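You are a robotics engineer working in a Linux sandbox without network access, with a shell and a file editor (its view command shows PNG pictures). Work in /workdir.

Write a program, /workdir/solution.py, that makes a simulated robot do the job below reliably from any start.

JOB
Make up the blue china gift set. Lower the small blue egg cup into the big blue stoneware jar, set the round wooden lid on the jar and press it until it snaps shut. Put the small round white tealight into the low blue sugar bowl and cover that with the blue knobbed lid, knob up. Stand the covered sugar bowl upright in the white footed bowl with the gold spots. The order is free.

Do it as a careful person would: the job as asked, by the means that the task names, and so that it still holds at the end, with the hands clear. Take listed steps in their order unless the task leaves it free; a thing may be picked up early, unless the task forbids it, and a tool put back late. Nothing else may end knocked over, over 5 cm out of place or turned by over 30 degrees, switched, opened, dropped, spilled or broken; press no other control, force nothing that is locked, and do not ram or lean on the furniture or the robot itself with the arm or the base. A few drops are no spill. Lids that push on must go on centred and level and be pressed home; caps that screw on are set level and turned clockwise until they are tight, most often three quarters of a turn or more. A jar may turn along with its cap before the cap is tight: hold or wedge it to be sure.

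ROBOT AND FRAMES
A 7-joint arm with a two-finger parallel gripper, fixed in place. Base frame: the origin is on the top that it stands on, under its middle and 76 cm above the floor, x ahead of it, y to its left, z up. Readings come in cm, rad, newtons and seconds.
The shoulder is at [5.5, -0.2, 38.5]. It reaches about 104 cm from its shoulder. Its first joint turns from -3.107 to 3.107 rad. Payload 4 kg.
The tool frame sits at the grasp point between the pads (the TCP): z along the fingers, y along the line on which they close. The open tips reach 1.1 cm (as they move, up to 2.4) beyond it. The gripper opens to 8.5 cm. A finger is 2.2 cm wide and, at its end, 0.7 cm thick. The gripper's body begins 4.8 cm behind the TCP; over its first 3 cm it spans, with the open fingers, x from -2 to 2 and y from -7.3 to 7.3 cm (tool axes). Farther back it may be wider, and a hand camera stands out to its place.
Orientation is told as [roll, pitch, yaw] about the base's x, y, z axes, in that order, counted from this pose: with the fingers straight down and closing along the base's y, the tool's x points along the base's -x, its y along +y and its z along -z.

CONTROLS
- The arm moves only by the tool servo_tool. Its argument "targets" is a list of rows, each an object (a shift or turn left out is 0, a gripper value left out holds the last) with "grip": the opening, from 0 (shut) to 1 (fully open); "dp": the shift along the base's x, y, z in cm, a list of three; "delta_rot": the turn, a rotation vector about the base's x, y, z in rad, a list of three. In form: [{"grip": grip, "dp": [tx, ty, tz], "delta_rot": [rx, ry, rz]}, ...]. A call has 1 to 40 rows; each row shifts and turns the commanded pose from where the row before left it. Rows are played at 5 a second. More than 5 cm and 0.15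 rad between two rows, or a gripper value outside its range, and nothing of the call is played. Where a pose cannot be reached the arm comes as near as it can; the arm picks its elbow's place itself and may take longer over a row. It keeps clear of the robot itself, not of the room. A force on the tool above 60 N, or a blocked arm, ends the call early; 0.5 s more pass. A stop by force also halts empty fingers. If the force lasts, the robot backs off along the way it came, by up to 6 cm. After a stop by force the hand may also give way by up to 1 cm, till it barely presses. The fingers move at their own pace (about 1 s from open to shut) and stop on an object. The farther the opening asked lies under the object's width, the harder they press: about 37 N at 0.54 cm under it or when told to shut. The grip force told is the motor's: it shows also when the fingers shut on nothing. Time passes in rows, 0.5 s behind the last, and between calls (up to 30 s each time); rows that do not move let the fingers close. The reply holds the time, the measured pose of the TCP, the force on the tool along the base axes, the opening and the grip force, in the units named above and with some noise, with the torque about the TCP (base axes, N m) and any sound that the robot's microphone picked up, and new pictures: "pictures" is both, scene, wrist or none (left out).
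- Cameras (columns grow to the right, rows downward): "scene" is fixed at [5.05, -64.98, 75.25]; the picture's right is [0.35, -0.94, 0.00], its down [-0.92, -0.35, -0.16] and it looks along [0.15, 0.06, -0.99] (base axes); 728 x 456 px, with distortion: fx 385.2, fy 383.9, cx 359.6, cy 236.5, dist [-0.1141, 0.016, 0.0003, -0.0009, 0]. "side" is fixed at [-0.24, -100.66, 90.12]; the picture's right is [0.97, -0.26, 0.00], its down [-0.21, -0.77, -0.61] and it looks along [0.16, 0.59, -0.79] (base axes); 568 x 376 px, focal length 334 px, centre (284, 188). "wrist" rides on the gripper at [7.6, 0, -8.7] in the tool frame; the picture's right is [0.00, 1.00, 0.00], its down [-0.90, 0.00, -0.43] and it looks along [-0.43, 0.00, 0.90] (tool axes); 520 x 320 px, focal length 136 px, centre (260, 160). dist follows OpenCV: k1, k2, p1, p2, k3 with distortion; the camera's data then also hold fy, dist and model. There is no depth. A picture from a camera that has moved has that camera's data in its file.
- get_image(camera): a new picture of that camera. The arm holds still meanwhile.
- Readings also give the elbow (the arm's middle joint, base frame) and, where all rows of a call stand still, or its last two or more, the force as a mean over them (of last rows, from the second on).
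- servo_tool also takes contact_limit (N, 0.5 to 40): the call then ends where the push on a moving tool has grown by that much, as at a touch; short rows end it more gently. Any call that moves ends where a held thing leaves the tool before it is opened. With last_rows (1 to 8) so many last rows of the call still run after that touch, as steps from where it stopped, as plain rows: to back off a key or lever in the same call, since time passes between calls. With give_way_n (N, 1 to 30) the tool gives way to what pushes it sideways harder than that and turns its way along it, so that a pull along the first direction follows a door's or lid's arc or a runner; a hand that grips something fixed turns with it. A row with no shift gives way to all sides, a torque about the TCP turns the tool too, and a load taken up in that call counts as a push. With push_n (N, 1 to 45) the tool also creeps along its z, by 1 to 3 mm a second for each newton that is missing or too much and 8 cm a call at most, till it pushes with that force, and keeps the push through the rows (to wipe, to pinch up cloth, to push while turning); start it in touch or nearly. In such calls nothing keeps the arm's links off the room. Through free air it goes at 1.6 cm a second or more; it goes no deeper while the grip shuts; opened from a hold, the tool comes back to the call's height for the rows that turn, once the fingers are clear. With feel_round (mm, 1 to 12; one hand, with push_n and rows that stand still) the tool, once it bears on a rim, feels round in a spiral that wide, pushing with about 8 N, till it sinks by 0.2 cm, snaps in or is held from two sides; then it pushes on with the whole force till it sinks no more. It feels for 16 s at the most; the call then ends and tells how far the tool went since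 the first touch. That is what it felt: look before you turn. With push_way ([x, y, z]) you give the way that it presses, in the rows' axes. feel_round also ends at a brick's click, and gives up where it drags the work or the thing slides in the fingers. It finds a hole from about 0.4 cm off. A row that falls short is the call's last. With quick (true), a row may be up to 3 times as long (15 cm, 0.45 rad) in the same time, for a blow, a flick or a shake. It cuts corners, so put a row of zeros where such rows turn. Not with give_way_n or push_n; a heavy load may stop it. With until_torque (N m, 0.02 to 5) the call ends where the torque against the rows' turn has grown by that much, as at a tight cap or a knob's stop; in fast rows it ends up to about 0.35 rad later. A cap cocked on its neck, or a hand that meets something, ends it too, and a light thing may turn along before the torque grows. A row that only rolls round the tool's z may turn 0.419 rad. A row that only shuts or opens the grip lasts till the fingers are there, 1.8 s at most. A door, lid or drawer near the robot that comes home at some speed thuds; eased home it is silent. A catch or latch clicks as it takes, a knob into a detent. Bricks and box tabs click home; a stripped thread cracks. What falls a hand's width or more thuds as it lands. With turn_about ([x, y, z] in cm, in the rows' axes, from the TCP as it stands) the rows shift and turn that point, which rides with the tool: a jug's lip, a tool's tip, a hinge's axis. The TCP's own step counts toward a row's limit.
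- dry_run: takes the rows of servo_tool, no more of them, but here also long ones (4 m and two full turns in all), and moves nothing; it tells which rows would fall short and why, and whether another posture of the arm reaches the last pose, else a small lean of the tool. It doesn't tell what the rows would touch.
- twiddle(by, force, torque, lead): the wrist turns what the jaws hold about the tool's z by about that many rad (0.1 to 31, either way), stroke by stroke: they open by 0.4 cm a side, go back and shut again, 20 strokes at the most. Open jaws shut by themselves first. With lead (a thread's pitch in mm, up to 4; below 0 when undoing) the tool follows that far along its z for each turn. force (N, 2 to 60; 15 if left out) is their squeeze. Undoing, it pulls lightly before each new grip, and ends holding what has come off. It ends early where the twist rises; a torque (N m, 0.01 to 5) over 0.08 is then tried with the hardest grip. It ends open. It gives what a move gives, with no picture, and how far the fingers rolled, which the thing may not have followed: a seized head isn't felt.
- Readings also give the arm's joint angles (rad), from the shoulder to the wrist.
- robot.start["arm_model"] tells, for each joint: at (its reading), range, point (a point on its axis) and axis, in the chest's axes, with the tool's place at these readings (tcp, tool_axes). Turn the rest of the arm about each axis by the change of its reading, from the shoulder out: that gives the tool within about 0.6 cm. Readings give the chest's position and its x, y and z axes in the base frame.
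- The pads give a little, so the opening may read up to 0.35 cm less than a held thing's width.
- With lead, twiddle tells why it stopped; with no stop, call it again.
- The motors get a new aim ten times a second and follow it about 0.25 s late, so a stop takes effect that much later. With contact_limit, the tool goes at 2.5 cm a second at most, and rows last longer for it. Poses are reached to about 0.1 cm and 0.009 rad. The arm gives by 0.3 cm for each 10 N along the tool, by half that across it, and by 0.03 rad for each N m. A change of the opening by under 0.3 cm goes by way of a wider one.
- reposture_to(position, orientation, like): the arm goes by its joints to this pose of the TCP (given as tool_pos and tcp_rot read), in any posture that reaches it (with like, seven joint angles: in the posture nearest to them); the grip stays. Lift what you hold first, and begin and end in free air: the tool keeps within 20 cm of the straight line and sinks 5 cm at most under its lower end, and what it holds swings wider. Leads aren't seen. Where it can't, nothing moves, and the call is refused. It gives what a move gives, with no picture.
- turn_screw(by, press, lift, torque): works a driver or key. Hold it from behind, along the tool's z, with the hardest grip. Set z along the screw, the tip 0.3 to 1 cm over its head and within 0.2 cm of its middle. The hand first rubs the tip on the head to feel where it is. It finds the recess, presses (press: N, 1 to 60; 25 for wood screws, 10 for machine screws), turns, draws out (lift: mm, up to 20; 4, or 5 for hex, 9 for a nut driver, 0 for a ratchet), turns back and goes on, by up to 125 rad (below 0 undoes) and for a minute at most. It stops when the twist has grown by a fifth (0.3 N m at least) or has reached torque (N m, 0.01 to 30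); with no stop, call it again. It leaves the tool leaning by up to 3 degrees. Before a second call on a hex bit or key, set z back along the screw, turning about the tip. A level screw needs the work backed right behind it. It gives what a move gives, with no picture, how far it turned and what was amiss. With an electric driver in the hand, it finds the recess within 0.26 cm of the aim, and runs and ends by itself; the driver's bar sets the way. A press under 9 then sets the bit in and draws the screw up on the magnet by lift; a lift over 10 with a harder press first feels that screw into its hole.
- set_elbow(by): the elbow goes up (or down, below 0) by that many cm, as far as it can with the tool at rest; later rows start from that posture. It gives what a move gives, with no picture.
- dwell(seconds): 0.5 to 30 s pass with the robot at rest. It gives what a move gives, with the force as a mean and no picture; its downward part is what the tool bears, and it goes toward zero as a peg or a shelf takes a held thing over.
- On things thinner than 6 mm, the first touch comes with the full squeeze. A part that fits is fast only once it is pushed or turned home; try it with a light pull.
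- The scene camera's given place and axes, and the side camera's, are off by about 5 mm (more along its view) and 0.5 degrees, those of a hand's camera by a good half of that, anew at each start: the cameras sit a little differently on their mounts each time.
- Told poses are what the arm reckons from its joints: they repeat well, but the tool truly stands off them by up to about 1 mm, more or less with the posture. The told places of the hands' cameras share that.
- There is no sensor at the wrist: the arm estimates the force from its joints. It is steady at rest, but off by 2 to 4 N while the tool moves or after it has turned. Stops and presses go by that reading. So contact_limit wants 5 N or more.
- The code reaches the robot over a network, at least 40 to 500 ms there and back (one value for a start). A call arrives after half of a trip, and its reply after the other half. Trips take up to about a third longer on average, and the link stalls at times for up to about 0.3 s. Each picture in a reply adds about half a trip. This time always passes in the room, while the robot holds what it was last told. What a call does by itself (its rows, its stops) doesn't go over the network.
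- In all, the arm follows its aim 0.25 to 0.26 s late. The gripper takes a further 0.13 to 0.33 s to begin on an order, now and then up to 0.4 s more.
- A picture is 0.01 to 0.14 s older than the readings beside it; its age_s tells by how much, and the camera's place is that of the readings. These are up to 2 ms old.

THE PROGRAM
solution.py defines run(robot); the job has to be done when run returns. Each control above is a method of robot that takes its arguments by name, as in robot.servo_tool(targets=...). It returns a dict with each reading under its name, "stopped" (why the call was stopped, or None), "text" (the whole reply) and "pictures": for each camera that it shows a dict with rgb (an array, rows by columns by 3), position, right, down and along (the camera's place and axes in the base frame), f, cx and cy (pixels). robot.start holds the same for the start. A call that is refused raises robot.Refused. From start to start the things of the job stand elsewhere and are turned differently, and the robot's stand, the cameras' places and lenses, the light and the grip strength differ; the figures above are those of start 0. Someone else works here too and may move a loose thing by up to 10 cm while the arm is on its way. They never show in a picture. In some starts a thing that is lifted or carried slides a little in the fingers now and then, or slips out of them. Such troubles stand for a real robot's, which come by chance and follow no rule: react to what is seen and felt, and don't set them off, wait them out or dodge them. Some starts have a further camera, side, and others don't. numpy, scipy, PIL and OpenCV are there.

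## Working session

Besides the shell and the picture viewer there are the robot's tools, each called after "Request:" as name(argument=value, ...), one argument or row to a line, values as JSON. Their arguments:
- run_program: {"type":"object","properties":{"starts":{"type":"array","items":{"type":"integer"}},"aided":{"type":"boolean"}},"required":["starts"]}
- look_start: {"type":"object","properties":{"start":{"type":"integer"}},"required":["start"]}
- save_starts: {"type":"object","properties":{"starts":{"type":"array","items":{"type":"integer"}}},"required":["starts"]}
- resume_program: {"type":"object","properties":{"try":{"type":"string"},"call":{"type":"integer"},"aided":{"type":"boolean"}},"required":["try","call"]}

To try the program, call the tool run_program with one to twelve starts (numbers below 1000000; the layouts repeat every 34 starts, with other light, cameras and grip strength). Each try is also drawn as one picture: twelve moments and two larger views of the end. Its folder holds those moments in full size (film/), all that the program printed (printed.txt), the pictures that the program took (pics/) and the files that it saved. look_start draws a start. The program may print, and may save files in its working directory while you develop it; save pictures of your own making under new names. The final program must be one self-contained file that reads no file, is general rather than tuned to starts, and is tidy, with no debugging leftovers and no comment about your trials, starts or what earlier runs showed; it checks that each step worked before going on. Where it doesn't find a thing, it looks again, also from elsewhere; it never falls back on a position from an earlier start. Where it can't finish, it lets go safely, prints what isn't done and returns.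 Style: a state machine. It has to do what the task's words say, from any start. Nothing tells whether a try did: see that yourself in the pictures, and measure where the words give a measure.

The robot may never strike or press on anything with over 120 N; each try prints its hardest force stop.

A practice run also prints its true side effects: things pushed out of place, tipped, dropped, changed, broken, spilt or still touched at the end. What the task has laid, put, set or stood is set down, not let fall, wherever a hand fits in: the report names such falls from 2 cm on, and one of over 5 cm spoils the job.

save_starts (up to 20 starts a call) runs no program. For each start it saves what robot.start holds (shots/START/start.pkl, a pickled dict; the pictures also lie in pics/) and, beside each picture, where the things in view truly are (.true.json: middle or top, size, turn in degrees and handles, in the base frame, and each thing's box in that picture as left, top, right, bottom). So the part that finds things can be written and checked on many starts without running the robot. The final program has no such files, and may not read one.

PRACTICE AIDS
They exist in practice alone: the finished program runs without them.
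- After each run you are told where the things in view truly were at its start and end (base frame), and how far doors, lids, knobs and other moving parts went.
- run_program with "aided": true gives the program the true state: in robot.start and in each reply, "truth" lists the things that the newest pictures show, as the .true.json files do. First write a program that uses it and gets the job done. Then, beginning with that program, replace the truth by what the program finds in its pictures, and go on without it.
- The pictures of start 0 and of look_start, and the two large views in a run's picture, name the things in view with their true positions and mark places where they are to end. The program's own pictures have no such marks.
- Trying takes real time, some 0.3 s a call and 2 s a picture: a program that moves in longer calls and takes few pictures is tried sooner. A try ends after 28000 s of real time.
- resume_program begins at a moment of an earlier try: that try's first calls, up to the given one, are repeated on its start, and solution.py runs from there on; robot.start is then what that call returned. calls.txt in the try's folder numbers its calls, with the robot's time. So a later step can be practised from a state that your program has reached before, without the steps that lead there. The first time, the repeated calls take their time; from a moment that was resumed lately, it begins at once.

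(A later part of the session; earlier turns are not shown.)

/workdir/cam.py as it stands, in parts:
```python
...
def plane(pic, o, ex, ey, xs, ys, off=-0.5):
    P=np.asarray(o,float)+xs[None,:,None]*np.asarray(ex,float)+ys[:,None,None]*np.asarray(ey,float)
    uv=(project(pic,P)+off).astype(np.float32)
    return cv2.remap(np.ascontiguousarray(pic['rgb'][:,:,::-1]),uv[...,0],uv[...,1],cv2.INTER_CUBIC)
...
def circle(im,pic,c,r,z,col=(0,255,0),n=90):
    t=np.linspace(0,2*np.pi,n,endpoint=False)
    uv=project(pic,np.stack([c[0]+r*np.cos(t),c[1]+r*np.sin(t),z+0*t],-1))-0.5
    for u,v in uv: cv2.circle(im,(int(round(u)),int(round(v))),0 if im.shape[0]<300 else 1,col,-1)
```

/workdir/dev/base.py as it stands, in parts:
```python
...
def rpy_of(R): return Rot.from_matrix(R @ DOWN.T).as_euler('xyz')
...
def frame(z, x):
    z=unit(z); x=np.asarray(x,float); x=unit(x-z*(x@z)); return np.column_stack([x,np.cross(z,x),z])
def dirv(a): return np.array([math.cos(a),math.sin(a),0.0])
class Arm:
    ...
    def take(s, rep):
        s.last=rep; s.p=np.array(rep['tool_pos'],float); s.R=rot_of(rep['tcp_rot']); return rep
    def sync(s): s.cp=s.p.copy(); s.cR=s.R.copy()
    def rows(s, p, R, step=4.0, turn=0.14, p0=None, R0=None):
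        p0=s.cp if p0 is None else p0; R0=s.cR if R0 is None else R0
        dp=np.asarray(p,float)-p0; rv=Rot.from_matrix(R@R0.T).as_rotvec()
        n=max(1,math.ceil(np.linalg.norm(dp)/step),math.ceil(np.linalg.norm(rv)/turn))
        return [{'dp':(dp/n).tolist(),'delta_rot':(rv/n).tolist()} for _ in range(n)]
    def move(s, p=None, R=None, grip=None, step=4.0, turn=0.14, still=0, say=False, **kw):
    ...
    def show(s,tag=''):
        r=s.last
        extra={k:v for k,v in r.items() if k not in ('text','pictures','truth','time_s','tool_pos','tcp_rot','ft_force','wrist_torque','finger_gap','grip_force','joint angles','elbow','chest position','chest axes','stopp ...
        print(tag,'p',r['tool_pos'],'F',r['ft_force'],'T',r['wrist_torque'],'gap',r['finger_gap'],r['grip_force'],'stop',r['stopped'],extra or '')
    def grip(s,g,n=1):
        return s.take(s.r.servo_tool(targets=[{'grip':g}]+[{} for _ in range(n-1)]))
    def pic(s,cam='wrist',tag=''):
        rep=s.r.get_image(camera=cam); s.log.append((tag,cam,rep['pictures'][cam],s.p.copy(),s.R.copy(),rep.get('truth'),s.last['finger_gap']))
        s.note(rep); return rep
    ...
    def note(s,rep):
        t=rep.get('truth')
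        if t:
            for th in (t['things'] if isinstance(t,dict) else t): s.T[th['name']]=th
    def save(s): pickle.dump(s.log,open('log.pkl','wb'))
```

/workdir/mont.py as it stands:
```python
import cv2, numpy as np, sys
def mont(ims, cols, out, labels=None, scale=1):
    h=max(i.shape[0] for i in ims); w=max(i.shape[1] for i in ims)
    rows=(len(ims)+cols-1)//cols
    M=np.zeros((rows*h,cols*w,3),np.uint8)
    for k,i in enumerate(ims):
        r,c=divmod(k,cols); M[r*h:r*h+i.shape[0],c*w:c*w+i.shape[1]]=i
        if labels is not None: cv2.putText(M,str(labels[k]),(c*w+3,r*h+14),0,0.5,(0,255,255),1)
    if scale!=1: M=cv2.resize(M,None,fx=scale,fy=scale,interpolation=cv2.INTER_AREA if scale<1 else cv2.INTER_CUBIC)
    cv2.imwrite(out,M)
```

View /workdir/v/a.png

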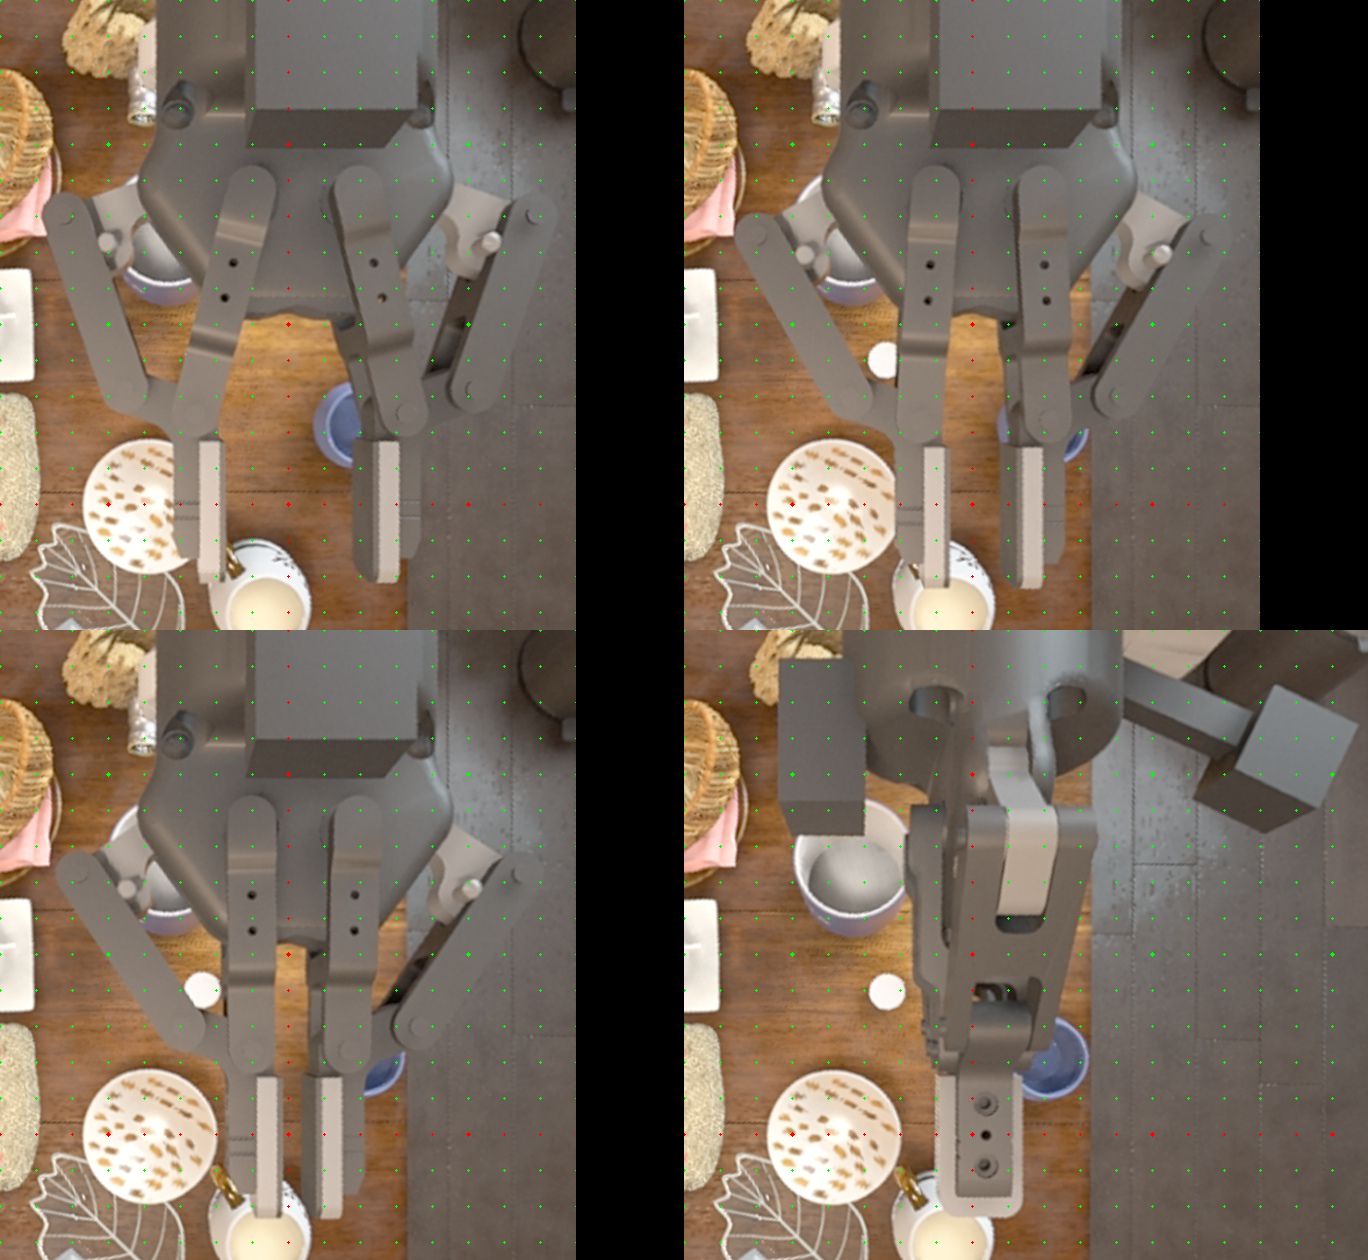

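```bash
cd /workdir && cat >> dev/base.py <<'E'
UP=np.array([0,0,1.0])
def tip_of(gap): return math.sqrt(5.75**2-(gap/2-0.565)**2)-3.3
def tr(a,n,tag=''):
    a.note(a.r.dry_run(targets=[{'dp':[0,0,0.1]}])); t=a.T[n]
    print('   ',tag,n,t['centre'],'tilt',t['tilt'],t['foot_top_z']); return np.array(t['centre'])
E
cat > dev/e3.py <<'E'
def run(robot):
    a=Arm(robot); a.note(robot.start)
    try:
        c=np.array(a.T['lid']['centre'])*[1,1,0]; j=np.array(a.T['stoneware jar']['centre'])*[1,1,0]
        u=dirv(math.radians(-150))
        def pose(c,th,Qu,Qz,gap):
            th=math.radians(th); t=u*math.cos(th)-UP*math.sin(th); n=u*math.sin(th)+UP*math.cos(th)
            return c+u*Qu+UP*Qz-tip_of(gap)*t+gap/2*n, frame(t,np.cross(u,UP))
        g=3.8
        p,R=pose(c,29,-8,0.78,g)
        print(robot.dry_run(targets=a.rows(p+UP*20,R))['text'])
        a.move(p+UP*20,R,grip=g/8.5,say=True); print(a.last['joint angles'])
        a.move(p+UP*1,R,say=True);print(a.last['joint angles'])
        a.move(p-UP*1,R,step=0.1,contact_limit=5,say=True); print('touch dz',a.p-p)
        a.move(p,R,say=True)
        a.pic()
        a.move(*pose(c,29,-5.05,0.78,g),step=0.5,say=True); tr(a,'lid','in'); a.pic()
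        d=0.8
        for ph,th in [(5,27),(10,25),(15,22),(20,20)]:
            f=math.radians(ph); t=math.radians(th)
            Cu=4.85-10.6*math.cos(f)+1.1*math.sin(f); Cz=10.6*math.sin(f)+1.1*math.cos(f)
            Q=(Cu+d*math.cos(t),Cz-d*math.sin(t))
            a.move(*pose(c,th,*Q,g),step=0.5,say=True); tr(a,'lid',str(ph))
        a.pic()
        a.move(*pose(c,20,*Q,1.6),grip=0,step=0.3,still=3,say=True); tr(a,'lid','shut'); a.pic()
        a.move(*pose(c,0,-5,17,1.6),step=1.5,say=True); tr(a,'lid','up'); a.pic(); a.pic('side')
        a.move(*pose(j,0,-5,17,1.6),say=True); l=tr(a,'lid','over'); a.pic(); print(a.last['joint angles'])
    finally: a.save()
E
cat dev/base.py dev/e3.py > solution.py; cat > show.py <<'E'
import sys,pickle,glob
from mont import *
d=sys.argv[1] if len(sys.argv)>1 and sys.argv[1]!='-' else sorted(glob.glob('runs/*'))[-1]
L=pickle.load(open(d+'/log.pkl','rb'))
idx=[int(i) for i in sys.argv[2:]] or range(len(L))
mont([cv2.resize(L[i][2]['rgb'][:,:,::-1],(520,330)) for i in idx],3,'v/a.png',[f'{i} {L[i][0]}' for i in idx])
E
```

```text
(no output)
```

Request:
run_program(
  starts=[0],
  aided=true,
)

```text
start 0: the program ran to its end; ended at 31 s after 28 calls; force stops 0; side effects: none; picture: runs/005_start0/film.png
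truly, at the start (base frame, cm): blue egg cup middle [25.5, -16.1, 3.1], turned -85.0 degrees; stoneware jar middle [4.2, -50.0, 6.1], turned -62.0 degrees; tealight middle [7.7, -61.5, 0.9], turned -102.0 degrees; sugar bowl middle [23.6, -68.4, 3.3], turned -66.0 degrees; sugar bowl lid middle [21.6, -50.6, 1.8], turned 166.0 degrees; footed bowl middle [2.3, -76.2, 3.4], turned 90.0 degrees; lid middle [20.0, -35.0, 1.4], turned 90.0 degrees; driftwood lamp middle [1.1, -30.6, 4.3], turned -2.0 degrees
truly, at the end (base frame, cm): blue egg cup middle [25.5, -16.1, 3.1], turned -85.0 degrees; stoneware jar middle [4.2, -50.0, 6.1], turned -62.0 degrees; tealight middle [7.7, -61.5, 0.9], turned -102.0 degrees; sugar bowl middle [23.6, -68.4, 3.3], turned -66.0 degrees; sugar bowl lid middle [21.6, -50.6, 1.8], turned 166.0 degrees; footed bowl middle [2.3, -76.2, 3.4], turned 90.0 degrees; lid middle [2.1, -51.1, 13.6], turned 84.0 degrees; driftwood lamp middle [1.1, -30.6, 4.3], turned -2.0 degrees; woven basket middle [-16.9, -42.8, 8.7], turned 90.0 degrees; fringed towel middle [-16.1, -42.5, 2.0], its own corners [[-22.0, -48.6, 2.3], [-22.2, -36.4, 1.6], [-22.9, -36.4, 3.7], [-22.5, -48.6, 3.3]], 26% lying open; plastic wrap middle [-16.2, -57.9, 3.8]; round wooden tray middle [-16.6, -42.1, 1.1], turned 90.0 degrees; espresso cup middle [-15.1, -58.0, 3.7], turned 90.0 degrees; square saucer middle [-16.3, -57.9, 0.7], turned 92.0 degrees; towel tassel middle [-19.7, -33.7, 2.1]; towel tassel middle [-21.5, -34.1, 1.8]
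truly, parts that move: lamp switch slides from 0 (shut) to 7 (open) mm: 0 at the start, 0 to 0 on the way, 0 at the end
every row is in reach
move err [ 0.03  0.01 -0.02] 0.004 p [27.9, -30.45, 23.53] F [0.2, 0.8, 0.5] T [-0.13, -0.12, 0.13] gap 3.83 0.0 stop None 
[0.365, 1.468, 1.494, 1.761, -0.417, 1.222, -3.06]
move err [0.   0.09 0.03] 0.005 p [27.87, -30.37, 4.58] F [0.7, -0.7, 0.8] T [0.06, 0.09, -0.05] gap 3.83 0.0 stop None 
[0.382, 1.984, 1.515, 1.623, -0.923, 1.37, -3.065]
move err [0.07 0.08 0.79] 0.003 p [27.94, -30.38, 3.34] F [0.7, 0.3, 1.9] T [-0.07, 0.24, -0.01] gap 3.83 0.1 stop stopped in row 17: the force on the tool changed by as much as was asked; the commanded pose now lies on the row's line, as far along as the tool got {'stopped in row 17': "the force on the tool changed by as much as was asked; the commanded pose now lies on the row's line, as far along as the tool got"}
touch dz [ 0.07280242  0.07787136 -0.21338635]
move err [-0.1  -0.03 -0.01] 0.002 p [27.77, -30.49, 3.54] F [0.7, -0.1, -0.6] T [-0.04, 0.34, -0.06] gap 3.83 0.0 stop None 
move err [-0.09 -0.03 -0.03] 0.003 p [25.22, -31.96, 3.52] F [2.5, 0.3, 0.2] T [-0.15, 0.18, -0.05] gap 3.83 0.0 stop None 
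    in lid [19.8, -35.1, 1.4] tilt 0 [0.0, 2.7]
move err [-0.04 -0.04 -0.08] 0.005 p [25.23, -32.0, 4.31] F [1.6, 0.6, -0.5] T [-0.2, 0.04, -0.09] gap 3.83 0.1 stop None 
    5 lid [19.6, -35.2, 1.7] tilt 4 [-0.2, 3.7]
move err [-0.09 -0.05 -0.08] 0.003 p [25.06, -32.08, 5.2] F [0.4, 0.1, 0.2] T [-0.12, 0.0, -0.14] gap 3.83 0.7 stop None 
    10 lid [19.4, -35.3, 2.1] tilt 9 [-0.5, 4.7]
move err [-0.05 -0.05 -0.09] 0.006 p [24.95, -32.16, 6.04] F [1.4, 0.9, 0.1] T [-0.13, 0.04, -0.08] gap 3.83 0.6 stop None 
    15 lid [19.2, -35.4, 2.5] tilt 14 [-0.7, 5.7]
move err [-0.12 -0.08 -0.09] 0.005 p [24.63, -32.34, 6.87] F [1.2, 0.6, -0.2] T [-0.17, -0.01, -0.14] gap 3.83 0.1 stop None 
    20 lid [18.9, -35.5, 2.9] tilt 20 [-1.0, 6.8]
move err [-0.1  -0.05 -0.03] 0.012 p [25.1, -32.05, 5.94] F [0.0, 0.3, 2.0] T [-0.3, 0.23, 0.16] gap 1.76 36.3 stop None {'mean force': [0.07, 0.4, 2.04]}
    shut lid [18.9, -35.5, 2.9] tilt 19 [-1.0, 6.8]
move err [-0.08 -0.03 -0.07] 0.006 p [26.37, -31.31, 17.73] F [-0.1, 0.0, -1.0] T [-0.2, 0.09, 0.04] gap 1.76 36.2 stop None 
    up lid [19.6, -35.1, 17.2] tilt 0 [15.9, 18.6]
move err [-0.03 -0.01 -0.05] 0.006 p [10.62, -46.29, 17.75] F [0.5, -0.1, 0.3] T [-0.12, -0.15, -0.01] gap 0.0 26.5 stop None 
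    over lid [2.1, -51.1, 13.6] tilt 0 [12.2, 14.9]
[0.042, 2.21, 1.651, 1.744, -0.724, 1.005, -2.95]
```

```bash
cd /workdir && python3 show.py - 1 2 3 4 5 6; cat runs/005_start0/calls.txt | tail -12 | cut -c1-200
```

```text
17 20.6 s dry_run
18 21.0 s get_image
19 23.4 s servo_tool
20 23.8 s dry_run
21 24.1 s get_image
22 26.7 s servo_tool
23 27.0 s dry_run
24 27.4 s get_image
25 27.9 s get_image
26 30.2 s servo_tool
27 30.5 s dry_run
28 30.9 s get_image
```

View /workdir/v/a.png

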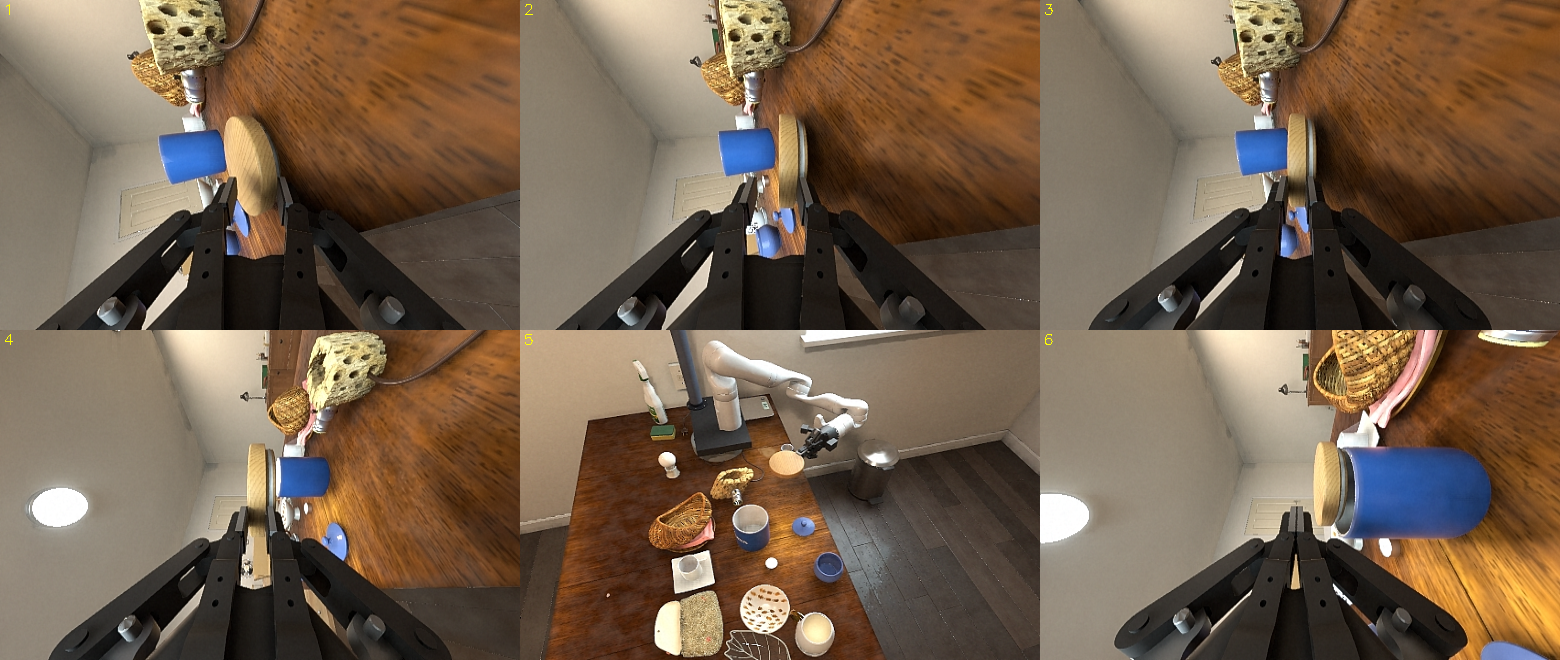

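```bash
cd /workdir && cat > dev/e3.py <<'E'
def rel(a,n,tag=''):
    a.note(a.r.dry_run(targets=[{'dp':[0,0,0.1]}])); t=a.T[n]
    d=a.R.T@(np.array(t['centre'])-a.p); d[2]-=tip_of(a.last['finger_gap'])
    print('   ',tag,n,t['centre'],'tilt',t['tilt'],'in tool from tip',d.round(2),'gap',a.last['finger_gap'],a.last['grip_force'],'F',a.last['ft_force'],'t',a.last['time_s']); return np.array(t['centre'])
def run(robot):
    a=Arm(robot); a.note(robot.start)
    try:
        c=np.array(a.T['lid']['centre'])*[1,1,0]; j=np.array(a.T['stoneware jar']['centre'])*[1,1,0]
        u=dirv(math.radians(-150))
        def pose(c,th,Qu,Qz,gap):
            th=math.radians(th); t=u*math.cos(th)-UP*math.sin(th); n=u*math.sin(th)+UP*math.cos(th)
            return c+u*Qu+UP*Qz-tip_of(gap)*t+gap/2*n, frame(t,-np.cross(u,UP))
        g=3.8
        p,R=pose(c,28,-7,0.78,g)
        a.move(p+UP*20,R,grip=g/8.5); print(a.last['joint angles'])
        a.move(p+UP*0.5,R);print(a.last['joint angles'])
        a.move(p-UP*1,R,step=0.1,contact_limit=5); print('touch dz',a.p-p)
        z=0.78+a.p[2]-p[2]+0.02
        a.move(*pose(c,28,-7,z,g),say=True)
        for q in [-5.2,-5.0,-4.8,-4.6]:
            a.move(*pose(c,28,q,z,g),step=0.3); l=rel(a,'lid','in %g'%q)
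        c=c+u*0.3
        d=0.85
        for ph,th in [(5,26),(10,23),(15,20),(18,18)]:
            f=math.radians(ph); t=math.radians(th)
            Cu=4.85-10.6*math.cos(f)+1.1*math.sin(f); Cz=10.6*math.sin(f)+1.1*math.cos(f)
            Q=(Cu+d*math.cos(t)+ph/30,Cz-d*math.sin(t))
            a.move(*pose(c,th,*Q,g),step=0.5); rel(a,'lid',str(ph))
        a.pic()
        a.move(*pose(c,18,*Q,1.6),grip=0,step=0.3,still=3); rel(a,'lid','shut'); a.pic()
        a.move(*pose(c,0,-5,8,1.6),step=1); rel(a,'lid','up'); a.pic()
        for i in range(3): a.take(robot.dwell(seconds=5)); rel(a,'lid','wait')
        for st in [1,2,3,4,5]:
            a.move(*pose(c,0,-10,8,1.6),step=st); a.move(*pose(c,0,-5,8,1.6),step=st); rel(a,'lid','shake %g'%st)
        for st in [1,3,5]:
            a.move(*pose(c,0,-5,18,1.6),step=st); a.move(*pose(c,0,-5,8,1.6),step=st); rel(a,'lid','vshake %g'%st)
        a.move(*pose(c,0,-5,15,1.6),step=1)
        a.move(*pose(j,0,-5,15,1.6),step=1); l=rel(a,'lid','over'); a.pic(); print(a.last['joint angles'])
    finally: a.save()
E
sed -i "s/'stop',r\['stopped'\],extra or '')/'stop',(r['stopped'] or '')[:60],{k:v for k,v in extra.items() if not k.startswith('stopped')} or '')/" dev/base.py
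cat dev/base.py dev/e3.py > solution.py
```

```text
(no output)
```

Request:
run_program(
  starts=[0],
  aided=true,
)

```text
start 0: the program ran to its end; ended at 87 s after 61 calls; force stops 0; side effects: stoneware jar is still touched; picture: runs/006_start0/film.png
truly, at the start (base frame, cm): blue egg cup middle [25.5, -16.1, 3.1], turned -85.0 degrees; stoneware jar middle [4.2, -50.0, 6.1], turned -62.0 degrees; tealight middle [7.7, -61.5, 0.9], turned -102.0 degrees; sugar bowl middle [23.6, -68.4, 3.3], turned -66.0 degrees; sugar bowl lid middle [21.6, -50.6, 1.8], turned 166.0 degrees; footed bowl middle [2.3, -76.2, 3.4], turned 90.0 degrees; lid middle [20.0, -35.0, 1.4], turned 90.0 degrees; driftwood lamp middle [1.1, -30.6, 4.3], turned -2.0 degrees
truly, at the end (base frame, cm): blue egg cup middle [25.5, -16.1, 3.1], turned -85.0 degrees; stoneware jar middle [9.5, -49.4, 6.1], turned -60.0 degrees; tealight middle [7.7, -61.5, 0.9], turned -102.0 degrees; sugar bowl middle [23.6, -68.4, 3.3], turned -66.0 degrees; sugar bowl lid middle [21.6, -50.6, 1.8], turned 166.0 degrees; footed bowl middle [2.3, -76.2, 3.4], turned 90.0 degrees; lid middle [18.2, -35.9, 1.4], turned 88.0 degrees; driftwood lamp middle [1.1, -30.6, 4.3], turned -2.0 degrees; woven basket middle [-16.9, -42.8, 8.7], turned 90.0 degrees; fringed towel middle [-16.1, -42.5, 2.0], its own corners [[-22.0, -48.6, 2.3], [-22.2, -36.4, 1.6], [-22.9, -36.4, 3.7], [-22.5, -48.6, 3.3]], 26% lying open; plastic wrap middle [-16.2, -57.9, 3.8]; round wooden tray middle [-16.6, -42.1, 1.1], turned 90.0 degrees; espresso cup middle [-15.1, -58.0, 3.7], turned 90.0 degrees; square saucer middle [-16.3, -57.9, 0.7], turned 92.0 degrees; towel tassel middle [-19.7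, -33.7, 2.1]; towel tassel middle [-21.5, -34.1, 1.8]
lid [19.8, -35.1, 1.4] tilt 0 in tool from tip [-0.05  1.27  4.27] gap 3.75 0.1 F [2.8, 1.0, 3.7] t 13.8
    in -4.8 lid [19.6, -35.2, 1.4] tilt 0 in tool from tip [-0.14  1.25  4.25] gap 3.75 0.1 F [2.2, 1.7, 3.6] t 15.2
    in -4.6 lid [19.5, -35.3, 1.4] tilt 0 in tool from tip [-0.08  1.25  4.22] gap 3.75 0.0 F [2.2, 1.0, 3.9] t 16.7
    5 lid [19.2, -35.4, 1.7] tilt 4 in tool from tip [-0.05  0.52  4.64] gap 3.75 0.2 F [0.1, 0.4, -0.4] t 18.3
    10 lid [18.8, -35.6, 2.1] tilt 9 in tool from tip [-0.08 -0.18  5.05] gap 3.75 0.1 F [0.9, 0.1, -0.9] t 19.9
    15 lid [18.2, -35.9, 1.4] tilt 0 in tool from tip [-0.17 -1.98  5.84] gap 3.75 0.1 F [0.2, -0.3, -0.6] t 21.6
    18 lid [18.2, -35.9, 1.4] tilt 0 in tool from tip [-0.12 -2.76  5.73] gap 3.75 0.0 F [0.3, -0.2, -1.2] t 23.3
    shut lid [18.2, -35.9, 1.4] tilt 0 in tool from tip [-0.12 -1.61  5.65] gap 0.0 30.5 F [-1.0, -0.7, 0.0] t 26.4
    up lid [18.2, -35.9, 1.4] tilt 0 in tool from tip [-0.15 -7.38  6.74] gap 0.0 29.8 F [0.1, -0.3, -0.3] t 28.9
    wait lid [18.2, -35.9, 1.4] tilt 0 in tool from tip [-0.14 -7.41  6.68] gap 0.0 29.2 F [-0.8, -0.2, -0.4] t 35.6
    wait lid [18.2, -35.9, 1.4] tilt 0 in tool from tip [-0.14 -7.41  6.68] gap 0.0 29.6 F [-0.6, -0.3, -0.4] t 41.9
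    wait lid [18.2, -35.9, 1.4] tilt 0 in tool from tip [-0.14 -7.41  6.68] gap 0.0 29.7 F [-0.2, -0.2, -0.3] t 48.1
    shake 1 lid [18.2, -35.9, 1.4] tilt 0 in tool from tip [-0.18 -7.34  6.66] gap 0.0 29.4 F [2.4, -1.4, 0.0] t 52.6
    shake 2 lid [18.2, -35.9, 1.4] tilt 0 in tool from tip [-0.16 -7.38  6.63] gap 0.0 30.1 F [0.8, -0.2, -0.5] t 55.9
    shake 3 lid [18.2, -35.9, 1.4] tilt 0 in tool from tip [-0.11 -7.42  6.59] gap 0.0 29.7 F [0.2, -0.4, -0.9] t 58.7
    shake 4 lid [18.2, -35.9, 1.4] tilt 0 in tool from tip [-0.12 -7.37  6.59] gap 0.0 29.6 F [-1.5, -0.1, -0.4] t 61.5
    shake 5 lid [18.2, -35.9, 1.4] tilt 0 in tool from tip [-0.17 -7.42  6.57] gap 0.0 29.8 F [-0.6, 0.5, -1.2] t 64.6
    vshake 1 lid [18.2, -35.9, 1.4] tilt 0 in tool from tip [-0.18 -7.34  6.62] gap 0.0 29.8 F [-0.2, -1.0, -0.7] t 70.6
    vshake 3 lid [18.2, -35.9, 1.4] tilt 0 in tool from tip [-0.15 -7.37  6.63] gap 0.0 29.6 F [-0.3, -0.6, -0.6] t 74.4
    vshake 5 lid [18.2, -35.9, 1.4] tilt 0 in tool from tip [-0.18 -7.43  6.58] gap 0.0 29.9 F [-0.9, -0.5, -0.3] t 77.5
    over lid [18.2, -35.9, 1.4] tilt 0 in tool from tip [ -5.27 -14.34 -14.31] gap 0.0 29.2 F [2.5, 1.4, 0.5] t 85.5
[-0.644, 1.374, 0.194, 1.691, 1.189, 1.426, -1.424]
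```

```bash
cd /workdir && cat > p.py <<'E'
from mont import *; from cam import *
import pickle
ims=[]
def grid(im,xs,ys,k,st=5):
    for x in range(int(xs[0]),int(xs[-1])+1):
        for y in range(int(min(ys)),int(max(ys))+1):
            if x%st==0 and y%st==0: cv2.circle(im,(int((x-xs[0])*k),int((ys[0]-y)*k)),2 if x%10==0 and y%10==0 else 1,(0,255,0) if x and y else (0,0,255),-1)
for s,c,z in [(1,'scene',10),(12,'side',10),(12,'scene',10),(0,'side',10),(1,'scene',0),(12,'side',0)]:
    d=pickle.load(open(f'shots/{s}/start.pkl','rb'))
    k=7; xs=np.arange(-30,35,1/k); ys=np.arange(40,-25,-1/k)
    im=plane(d['pictures'][c],[0,0,z],[1,0,0],[0,1,0],xs,ys); im=(255*(im/255.)**0.6).astype(np.uint8); grid(im,xs,ys,k); ims.append(im)
mont(ims,3,'v/a.png')
E
python3 p.py
```

```text
(no output)
```

View /workdir/v/a.png

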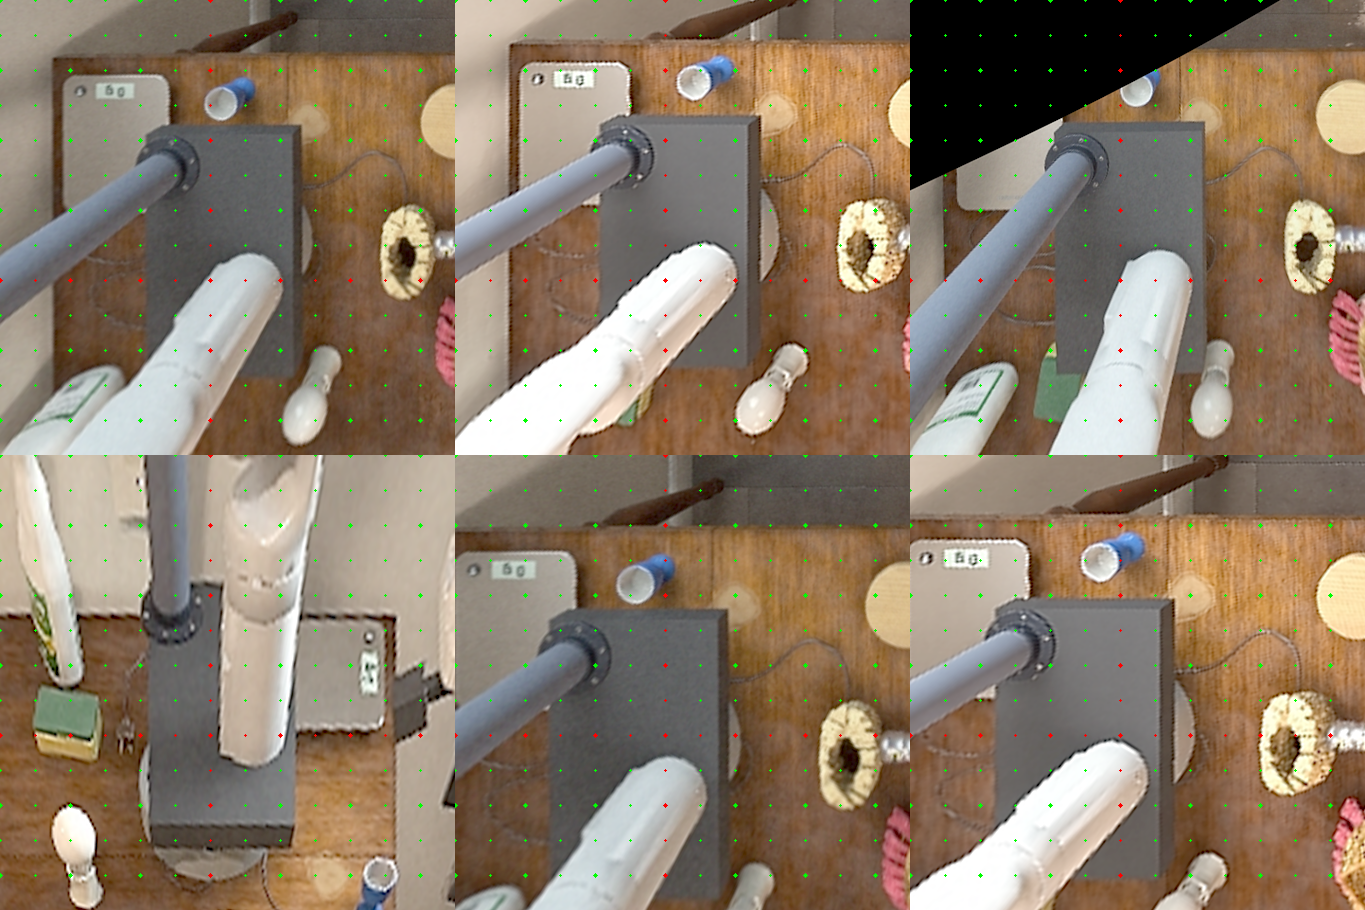

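```bash
cd /workdir && cat > dev/kin.py <<'E'
def spin(axis, angle):
    return cv2.Rodrigues(np.asarray(axis, float) * angle)[0]
def rotvec(R):
    return Rot.from_matrix(R).as_rotvec()
class Kinematics:
    def __init__(self, start):
        m = start['arm_model']
        chest, axes = np.array(start['chest position']), np.array(start['chest axes'])
        self.at, self.range = np.array(m['at']), np.array(m['range'])
        self.points = np.array(m['point']) @ axes + chest
        self.axes = np.array(m['axis']) @ axes
        self.tcp = np.array(m['tcp']) @ axes + chest
        self.tool = Rot.from_matrix((np.array(m['tool_axes']) @ axes).T).as_matrix()
        self.shoulder = np.append(self.points[0, :2], self.points[1, 2])
    def forward(self, q):
        R, t = np.eye(3), np.zeros(3)
        points, axes = np.empty((7, 3)), np.empty((7, 3))
        for i in range(7):
            points[i], axes[i] = R @ self.points[i] + t, R @ self.axes[i]
            R = R @ spin(self.axes[i], q[i] - self.at[i])
            t = points[i] - R @ self.points[i]
        return R @ self.tcp + t, R @ self.tool, points, axes
    def solve(self, p, R, q, rounds=60, ease=0.15):
        q = np.array(q, float)
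        mid, half = self.range.mean(1), np.ptp(self.range, axis=1) / 2
        for i in range(rounds):
            now, turn, points, axes = self.forward(q)
            miss = np.append((p - now) / 30, rotvec(R @ turn.T))
            J = np.vstack([np.cross(axes, now - points).T / 30, axes.T])
            inv = J.T @ np.linalg.inv(J @ J.T + 1e-3 * np.eye(6))
            wish = -((q - mid) / half) ** 7 * 2
            wish[2] -= 0.3 * q[2]
            step = inv @ miss + (np.eye(7) - inv @ J) @ wish * (ease if i < rounds - 6 else 0)
            q = np.clip(q + step / max(1, np.abs(step).max() / 0.4), *self.range.T)
        return q, np.linalg.norm(miss)
    def margin(self, q):
        return np.minimum(q - self.range[:, 0], self.range[:, 1] - q).min()
E
cat > p.py <<'E'
exec(open('dev/base.py').read()); exec(open('dev/kin.py').read())
np.set_printoptions(precision=2,suppress=True,linewidth=200)
k=Kinematics(pickle.load(open('shots/5/start.pkl','rb')))
print(k.forward(np.zeros(7))[2].T, k.forward(np.zeros(7))[0])
for rot in [0,-45,-90]:
  Z=spin(UP,math.radians(rot))
  for name,c,z,ths,bs in [('edge',(35,27.7),1.4,[0,10,20],[0,15,25]),('jar',(50,5),13.6,[0],[25,45,60])]:
    for th in ths:
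      for b in bs:
        u=Z@dirv(math.radians(-90+b)); t=u*math.cos(math.radians(th))-UP*math.sin(math.radians(th))
        p=Z@np.array([*c,z])-5.8*t
        R=frame(t,np.cross(UP,u)); w=p-31*t-k.shoulder
        q,e=k.solve(p,R,[math.atan2(w[1],w[0]),1.2,0,1.2,1.2,1.5,-1.4],100)
        print(rot,name,th,b,q,'e %.3f m %.2f'%(e,k.margin(q)),k.forward(q)[2][3].round())
E
python3 p.py
```

```text
[[  6.     6.     6.     6.01   6.01   6.01   6.01]
 [ -0.02  -0.56  -1.2   -0.56   0.08   0.1    0.12]
 [ 25.66  38.49  59.53  80.57 101.41 112.   128.74]] [  6.02   0.11 142.95]
0 edge 0 0 [ 1.04  1.96  1.78  0.03 -1.08  2.04 -1.16] e 0.715 m 0.00 [27. 33. 22.]
0 edge 0 15 [ 1.25  2.1   0.89  0.03  0.04  2.04 -0.79] e 0.469 m 0.00 [18. 34. 17.]
0 edge 0 25 [ 1.43  1.99  0.55  0.29  0.35  2.04 -0.84] e 0.193 m 0.00 [12. 38. 21.]
0 edge 10 0 [ 1.1   1.98  1.01  0.03 -0.35  2.04 -0.99] e 0.501 m 0.00 [24. 34. 21.]
0 edge 10 15 [ 1.34  1.87  0.46  0.33  0.27  2.04 -0.91] e 0.146 m 0.00 [16. 39. 26.]
0 edge 10 25 [ 1.48  1.75  0.4   0.7   0.36  1.87 -0.97] e 0.000 m 0.17 [11. 41. 31.]
0 edge 20 0 [ 1.17  1.82  0.36  0.2   0.2   2.04 -1.02] e 0.267 m 0.00 [22. 37. 28.]
0 edge 20 15 [ 1.36  1.63  0.32  0.74  0.3   1.83 -1.01] e 0.000 m 0.21 [15. 41. 36.]
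0 edge 20 25 [ 1.44  1.56  0.27  0.96  0.41  1.66 -1.05] e 0.000 m 0.39 [12. 42. 39.]
0 jar 0 25 [ 1.13  1.45  0.31  1.53  0.86  1.44 -1.24] e 0.000 m 0.61 [24. 38. 43.]
0 jar 0 45 [ 1.23  1.44  0.23  1.9   1.19  1.28 -1.67] e 0.000 m 0.63 [20. 39. 44.]
0 jar 0 60 [ 1.31  1.53  0.23  2.15  1.46  1.25 -2.07] e 0.000 m 0.38 [17. 41. 40.]
-45 edge 0 0 [ 0.28  2.05  1.19  0.03 -0.38  2.04 -0.91] e 0.557 m 0.00 [42.  9. 18.]
-45 edge 0 15 [ 0.5   2.02  0.55  0.19  0.34  2.04 -0.85] e 0.323 m 0.00 [39. 17. 20.]
-45 edge 0 25 [ 0.67  1.87  0.46  0.68  0.39  1.92 -0.96] e 0.000 m 0.12 [38. 25. 26.]
-45 edge 10 0 [ 0.32  1.99  0.51  0.03  0.2   2.04 -0.91] e 0.459 m 0.00 [43. 11. 21.]
-45 edge 10 15 [ 0.56  1.75  0.4   0.69  0.32  1.9  -0.98] e 0.000 m 0.14 [41. 21. 31.]
-45 edge 10 25 [ 0.66  1.68  0.34  0.93  0.42  1.71 -1.04] e 0.000 m 0.33 [39. 25. 34.]
-45 edge 20 0 [ 0.39  1.67  0.33  0.63  0.22  1.94 -1.05] e 0.000 m 0.10 [45. 15. 34.]
-45 edge 20 15 [ 0.53  1.56  0.28  0.95  0.36  1.68 -1.06] e 0.000 m 0.36 [43. 21. 39.]
-45 edge 20 25 [ 0.61  1.5   0.22  1.15  0.48  1.53 -1.12] e 0.000 m 0.51 [41. 24. 41.]
-45 jar 0 25 [ 0.26  1.44  0.29  1.6   0.97  1.39 -1.33] e 0.000 m 0.65 [47. 10. 44.]
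-45 jar 0 45 [ 0.35  1.46  0.24  1.98  1.31  1.26 -1.78] e 0.000 m 0.55 [45. 14. 43.]
-45 jar 0 60 [ 0.4   1.58  0.23  2.22  1.6   1.3  -2.21] e 0.000 m 0.32 [45. 16. 38.]
-90 edge 0 0 [-0.57  2.05  1.28  0.03 -0.38  2.04 -0.84] e 0.494 m 0.00 [ 37. -21.  19.]
-90 edge 0 15 [-0.34  2.    0.55  0.28  0.38  2.04 -0.82] e 0.179 m 0.00 [ 42. -13.  21.]
-90 edge 0 25 [-0.19  1.86  0.45  0.71  0.46  1.86 -0.95] e 0.000 m 0.18 [45. -8. 26.]
-90 edge 10 0 [-0.54  2.    0.56  0.03  0.23  2.04 -0.84] e 0.392 m 0.00 [ 38. -20.  21.]
-90 edge 10 15 [-0.3   1.75  0.41  0.69  0.38  1.86 -0.95] e 0.000 m 0.18 [ 45. -13.  31.]
-90 edge 10 25 [-0.2   1.67  0.33  0.96  0.5   1.66 -1.04] e 0.000 m 0.38 [47. -9. 34.]
-90 edge 20 0 [-0.47  1.69  0.35  0.58  0.27  1.94 -0.98] e 0.000 m 0.10 [ 43. -19.  33.]
-90 edge 20 15 [-0.33  1.56  0.28  0.95  0.42  1.65 -1.03] e 0.000 m 0.40 [ 46. -14.  39.]
-90 edge 20 25 [-0.26  1.5   0.21  1.16  0.56  1.49 -1.11] e 0.000 m 0.55 [ 46. -11.  41.]
-90 jar 0 25 [-0.63  1.45  0.29  1.54  1.05  1.39 -1.29] e 0.000 m 0.65 [ 40. -25.  44.]
-90 jar 0 45 [-0.55  1.45  0.25  1.94  1.43  1.28 -1.77] e 0.000 m 0.59 [ 41. -22.  43.]
-90 jar 0 60 [-0.54  1.56  0.26  2.18  1.74  1.36 -2.19] e 0.000 m 0.35 [ 42. -22.  39.]
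```

```bash
cd /workdir && sed -n '1,4p' dev/e3.py >> dev/base.py && cat > dev/e4.py <<'E'
def side(c,u,th,Qu,Qz,gap):
    th=math.radians(th); t=u*math.cos(th)-UP*math.sin(th); n=u*math.sin(th)+UP*math.cos(th)
    return c+u*Qu+UP*Qz-tip_of(gap)*t+gap/2*n, frame(t,np.cross(UP,u))
def run(robot):
    a=Arm(robot); a.note(robot.start); k=Kinematics(robot.start)
    try:
        c=np.array(a.T['lid']['centre'])*[1,1,0]; j=np.array(a.T['stoneware jar']['centre'])*[1,1,0]
        n=dirv(0)
        R=frame(-UP,-n)
        a.move(c-n*1+UP*8,R,grip=0.5)
        a.move(c-n*1+UP*4,step=0.2,contact_limit=5,say=True)
        a.move(a.cp-UP*0.15,still=3,say=True)
        a.move(a.cp+n*7.8,step=0.7,say=True); c=rel(a,'lid','dragged')*[1,1,0]
        a.move(a.cp+UP*20)
        u=dirv(math.radians(-160)); g=5.0; D=1.8
        p,R=side(c,u,20,-8,-1,g)
        w=p-31*R[:,2]-k.shoulder
        q,e=k.solve(p+UP*20,R,[math.atan2(w[1],w[0]),1.2,0,1.2,1.2,1.5,-1.4],100); print(q.round(2))
        a.take(robot.reposture_to(position=(p+UP*20).tolist(),orientation=rpy_of(R).tolist(),like=q.tolist())); a.sync(); a.show('repost'); print(a.last['joint angles'])
        a.move(p,R,grip=g/8.5); print(a.last['joint angles']); a.pic()
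        a.move(*side(c,u,20,-5.1+D*0.94,-1,g),step=0.7); rel(a,'lid','in')
        for ph,th in [(0,20),(8,18),(15,15)]:
            f=math.radians(ph); t=math.radians(th)
            Q=(5.1-10.2*math.cos(f)+D*math.cos(t),10.2*math.sin(f)-D*math.sin(t))
            a.move(*side(c,u,th,*Q,g),step=0.5); rel(a,'lid',str(ph))
        a.move(*side(c,u,15,*Q,2.7),grip=0,step=0.3,still=3); rel(a,'lid','shut'); a.pic()
        a.move(*side(c,u,10,-3,8,2.7),step=1); rel(a,'lid','up')
        for st in [2,5]:
            p=a.cp.copy(); a.move(p+5*u,step=st); a.move(p,step=st); rel(a,'lid','shake %g'%st)
        u=dirv(math.radians(-150))
        a.move(*side(j,u,0,-20,14,2.7),step=2); rel(a,'lid','near');print(a.last['joint angles'])
        a.move(*side(j,u,0,-5.9,13,2.7),step=2); rel(a,'lid','over'); a.pic(); print(a.last['joint angles'])
        a.move(*side(j,u,0,-5.9,12.2,2.7),step=0.2); rel(a,'lid','down'); a.pic()
        a.grip(3.6/8.5); rel(a,'lid','open'); a.pic()
    finally: a.save()
E
cat dev/base.py dev/kin.py dev/e4.py > solution.py
```

```text
(no output)
```

Request:
run_program(
  starts=[0],
  aided=true,
)

```text
start 0: the program ran to its end; ended at 52 s after 39 calls; force stops 0; side effects: none; picture: runs/007_start0/film.png
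truly, at the start (base frame, cm): blue egg cup middle [25.5, -16.1, 3.1], turned -85.0 degrees; stoneware jar middle [4.2, -50.0, 6.1], turned -62.0 degrees; tealight middle [7.7, -61.5, 0.9], turned -102.0 degrees; sugar bowl middle [23.6, -68.4, 3.3], turned -66.0 degrees; sugar bowl lid middle [21.6, -50.6, 1.8], turned 166.0 degrees; footed bowl middle [2.3, -76.2, 3.4], turned 90.0 degrees; lid middle [20.0, -35.0, 1.4], turned 90.0 degrees; driftwood lamp middle [1.1, -30.6, 4.3], turned -2.0 degrees
truly, at the end (base frame, cm): blue egg cup middle [25.5, -16.1, 3.1], turned -85.0 degrees; stoneware jar middle [4.2, -50.0, 6.1], turned -62.0 degrees; tealight middle [7.7, -61.5, 0.9], turned -102.0 degrees; sugar bowl middle [23.6, -68.4, 3.3], turned -66.0 degrees; sugar bowl lid middle [21.6, -50.6, 1.8], turned 166.0 degrees; footed bowl middle [2.3, -76.2, 3.4], turned 90.0 degrees; lid middle [6.2, -48.8, 13.6], turned 100.0 degrees; driftwood lamp middle [1.1, -30.6, 4.3], turned -2.0 degrees; woven basket middle [-16.9, -42.8, 8.7], turned 90.0 degrees; fringed towel middle [-16.1, -42.5, 2.0], its own corners [[-22.0, -48.6, 2.3], [-22.2, -36.4, 1.6], [-22.9, -36.4, 3.7], [-22.5, -48.6, 3.3]], 26% lying open; round wooden tray middle [-16.6, -42.1, 1.1], turned 90.0 degrees; plastic wrap middle [-16.2, -57.9, 3.8]; espresso cup middle [-15.1, -58.0, 3.7], turned 90.0 degrees; square saucer middle [-16.3, -57.9, 0.7], turned 92.0 degrees; towel tassel middle [-19.7, -33.7, 2.1]; towel tassel middle [-21.5, -34.1, 1.8]
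move err [ 0.03 -0.11  0.98] 0.002 p [19.03, -35.11, 4.98] F [-0.9, 0.9, 1.8] T [-0.08, 0.09, 0.13] gap 4.24 0.1 stop stopped in row 18: the force on the tool changed by as much  
move err [0.   0.   0.15] 0.000 p [19.03, -35.11, 4.98] F [-1.2, 1.1, 3.8] T [-0.04, 0.11, 0.13] gap 4.24 0.1 stop  {'mean force': [-1.21, 1.13, 3.75]}
move err [0.06 0.02 0.15] 0.003 p [26.89, -35.09, 4.98] F [-0.7, 1.5, 7.5] T [-0.02, 0.25, 0.03] gap 4.24 0.4 stop  
    dragged lid [27.3, -34.9, 1.4] tilt 0 in tool from tip [-0.4   0.2   1.34] gap 4.24 0.4 F [-0.7, 1.5, 7.5] t 12.4
[-0.16  1.2   0.44  1.18  0.42  1.7  -0.84]
repost p [35.86, -31.84, 22.08] F [-2.7, 1.8, 1.7] T [-0.03, -0.38, 0.52] gap 4.24 0.0 stop  
[-0.166, 1.204, 0.433, 1.183, 0.424, 1.705, -0.84]
[-0.209, 1.614, 0.396, 0.901, 0.318, 1.637, -0.963]
    in lid [27.3, -34.9, 1.4] tilt 0 in tool from tip [0.1  0.9  2.38] gap 5.05 0.0 F [-3.7, 1.8, 2.0] t 24.6
    0 lid [27.3, -34.9, 1.4] tilt 0 in tool from tip [0.11 0.59 2.54] gap 5.05 0.0 F [-4.6, 1.8, 1.6] t 26.0
    8 lid [27.1, -35.0, 2.0] tilt 7 in tool from tip [ 0.12 -0.28  3.02] gap 5.05 0.1 F [-4.0, 1.3, 0.5] t 27.9
    15 lid [26.6, -35.2, 2.5] tilt 15 in tool from tip [ 0.09 -1.2   3.53] gap 5.05 0.1 F [-3.9, 2.0, 1.2] t 29.7
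    shut lid [26.5, -35.2, 2.6] tilt 15 in tool from tip [0.11 0.   3.62] gap 2.73 36.3 F [-4.1, 0.6, 4.6] t 32.2
    up lid [26.5, -35.2, 8.7] tilt 10 in tool from tip [ 0.1  -0.02  3.69] gap 2.73 37.6 F [-3.6, 1.9, 0.5] t 35.3
    shake 2 lid [26.5, -35.1, 8.7] tilt 10 in tool from tip [ 0.08 -0.01  3.6 ] gap 2.73 37.5 F [-4.0, 1.2, 1.8] t 38.6
    shake 5 lid [26.5, -35.2, 8.6] tilt 10 in tool from tip [ 0.13 -0.06  3.68] gap 2.73 36.9 F [-3.7, 2.0, 1.1] t 41.0
    near lid [18.4, -41.8, 15.3] tilt 0 in tool from tip [ 0.14 -0.04  3.61] gap 2.73 36.6 F [-3.5, 0.5, 1.0] t 43.4
[-0.138, 1.485, 0.567, 1.478, 0.602, 1.37, -1.014]
    over lid [6.1, -48.8, 14.3] tilt 0 in tool from tip [ 0.12 -0.05  3.6 ] gap 2.73 37.1 F [-3.9, 0.7, 1.6] t 46.2
[-0.295, 1.543, 0.67, 1.676, 0.745, 1.04, -1.143]
    down lid [6.2, -48.8, 13.6] tilt 0 in tool from tip [ 0.14 -0.02  3.59] gap 2.73 36.8 F [-2.6, 1.3, 3.6] t 48.9
    open lid [6.2, -48.8, 13.6] tilt 0 in tool from tip [0.15 0.04 3.67] gap 3.65 0.1 F [-3.1, 2.0, 2.2] t 51.4
```

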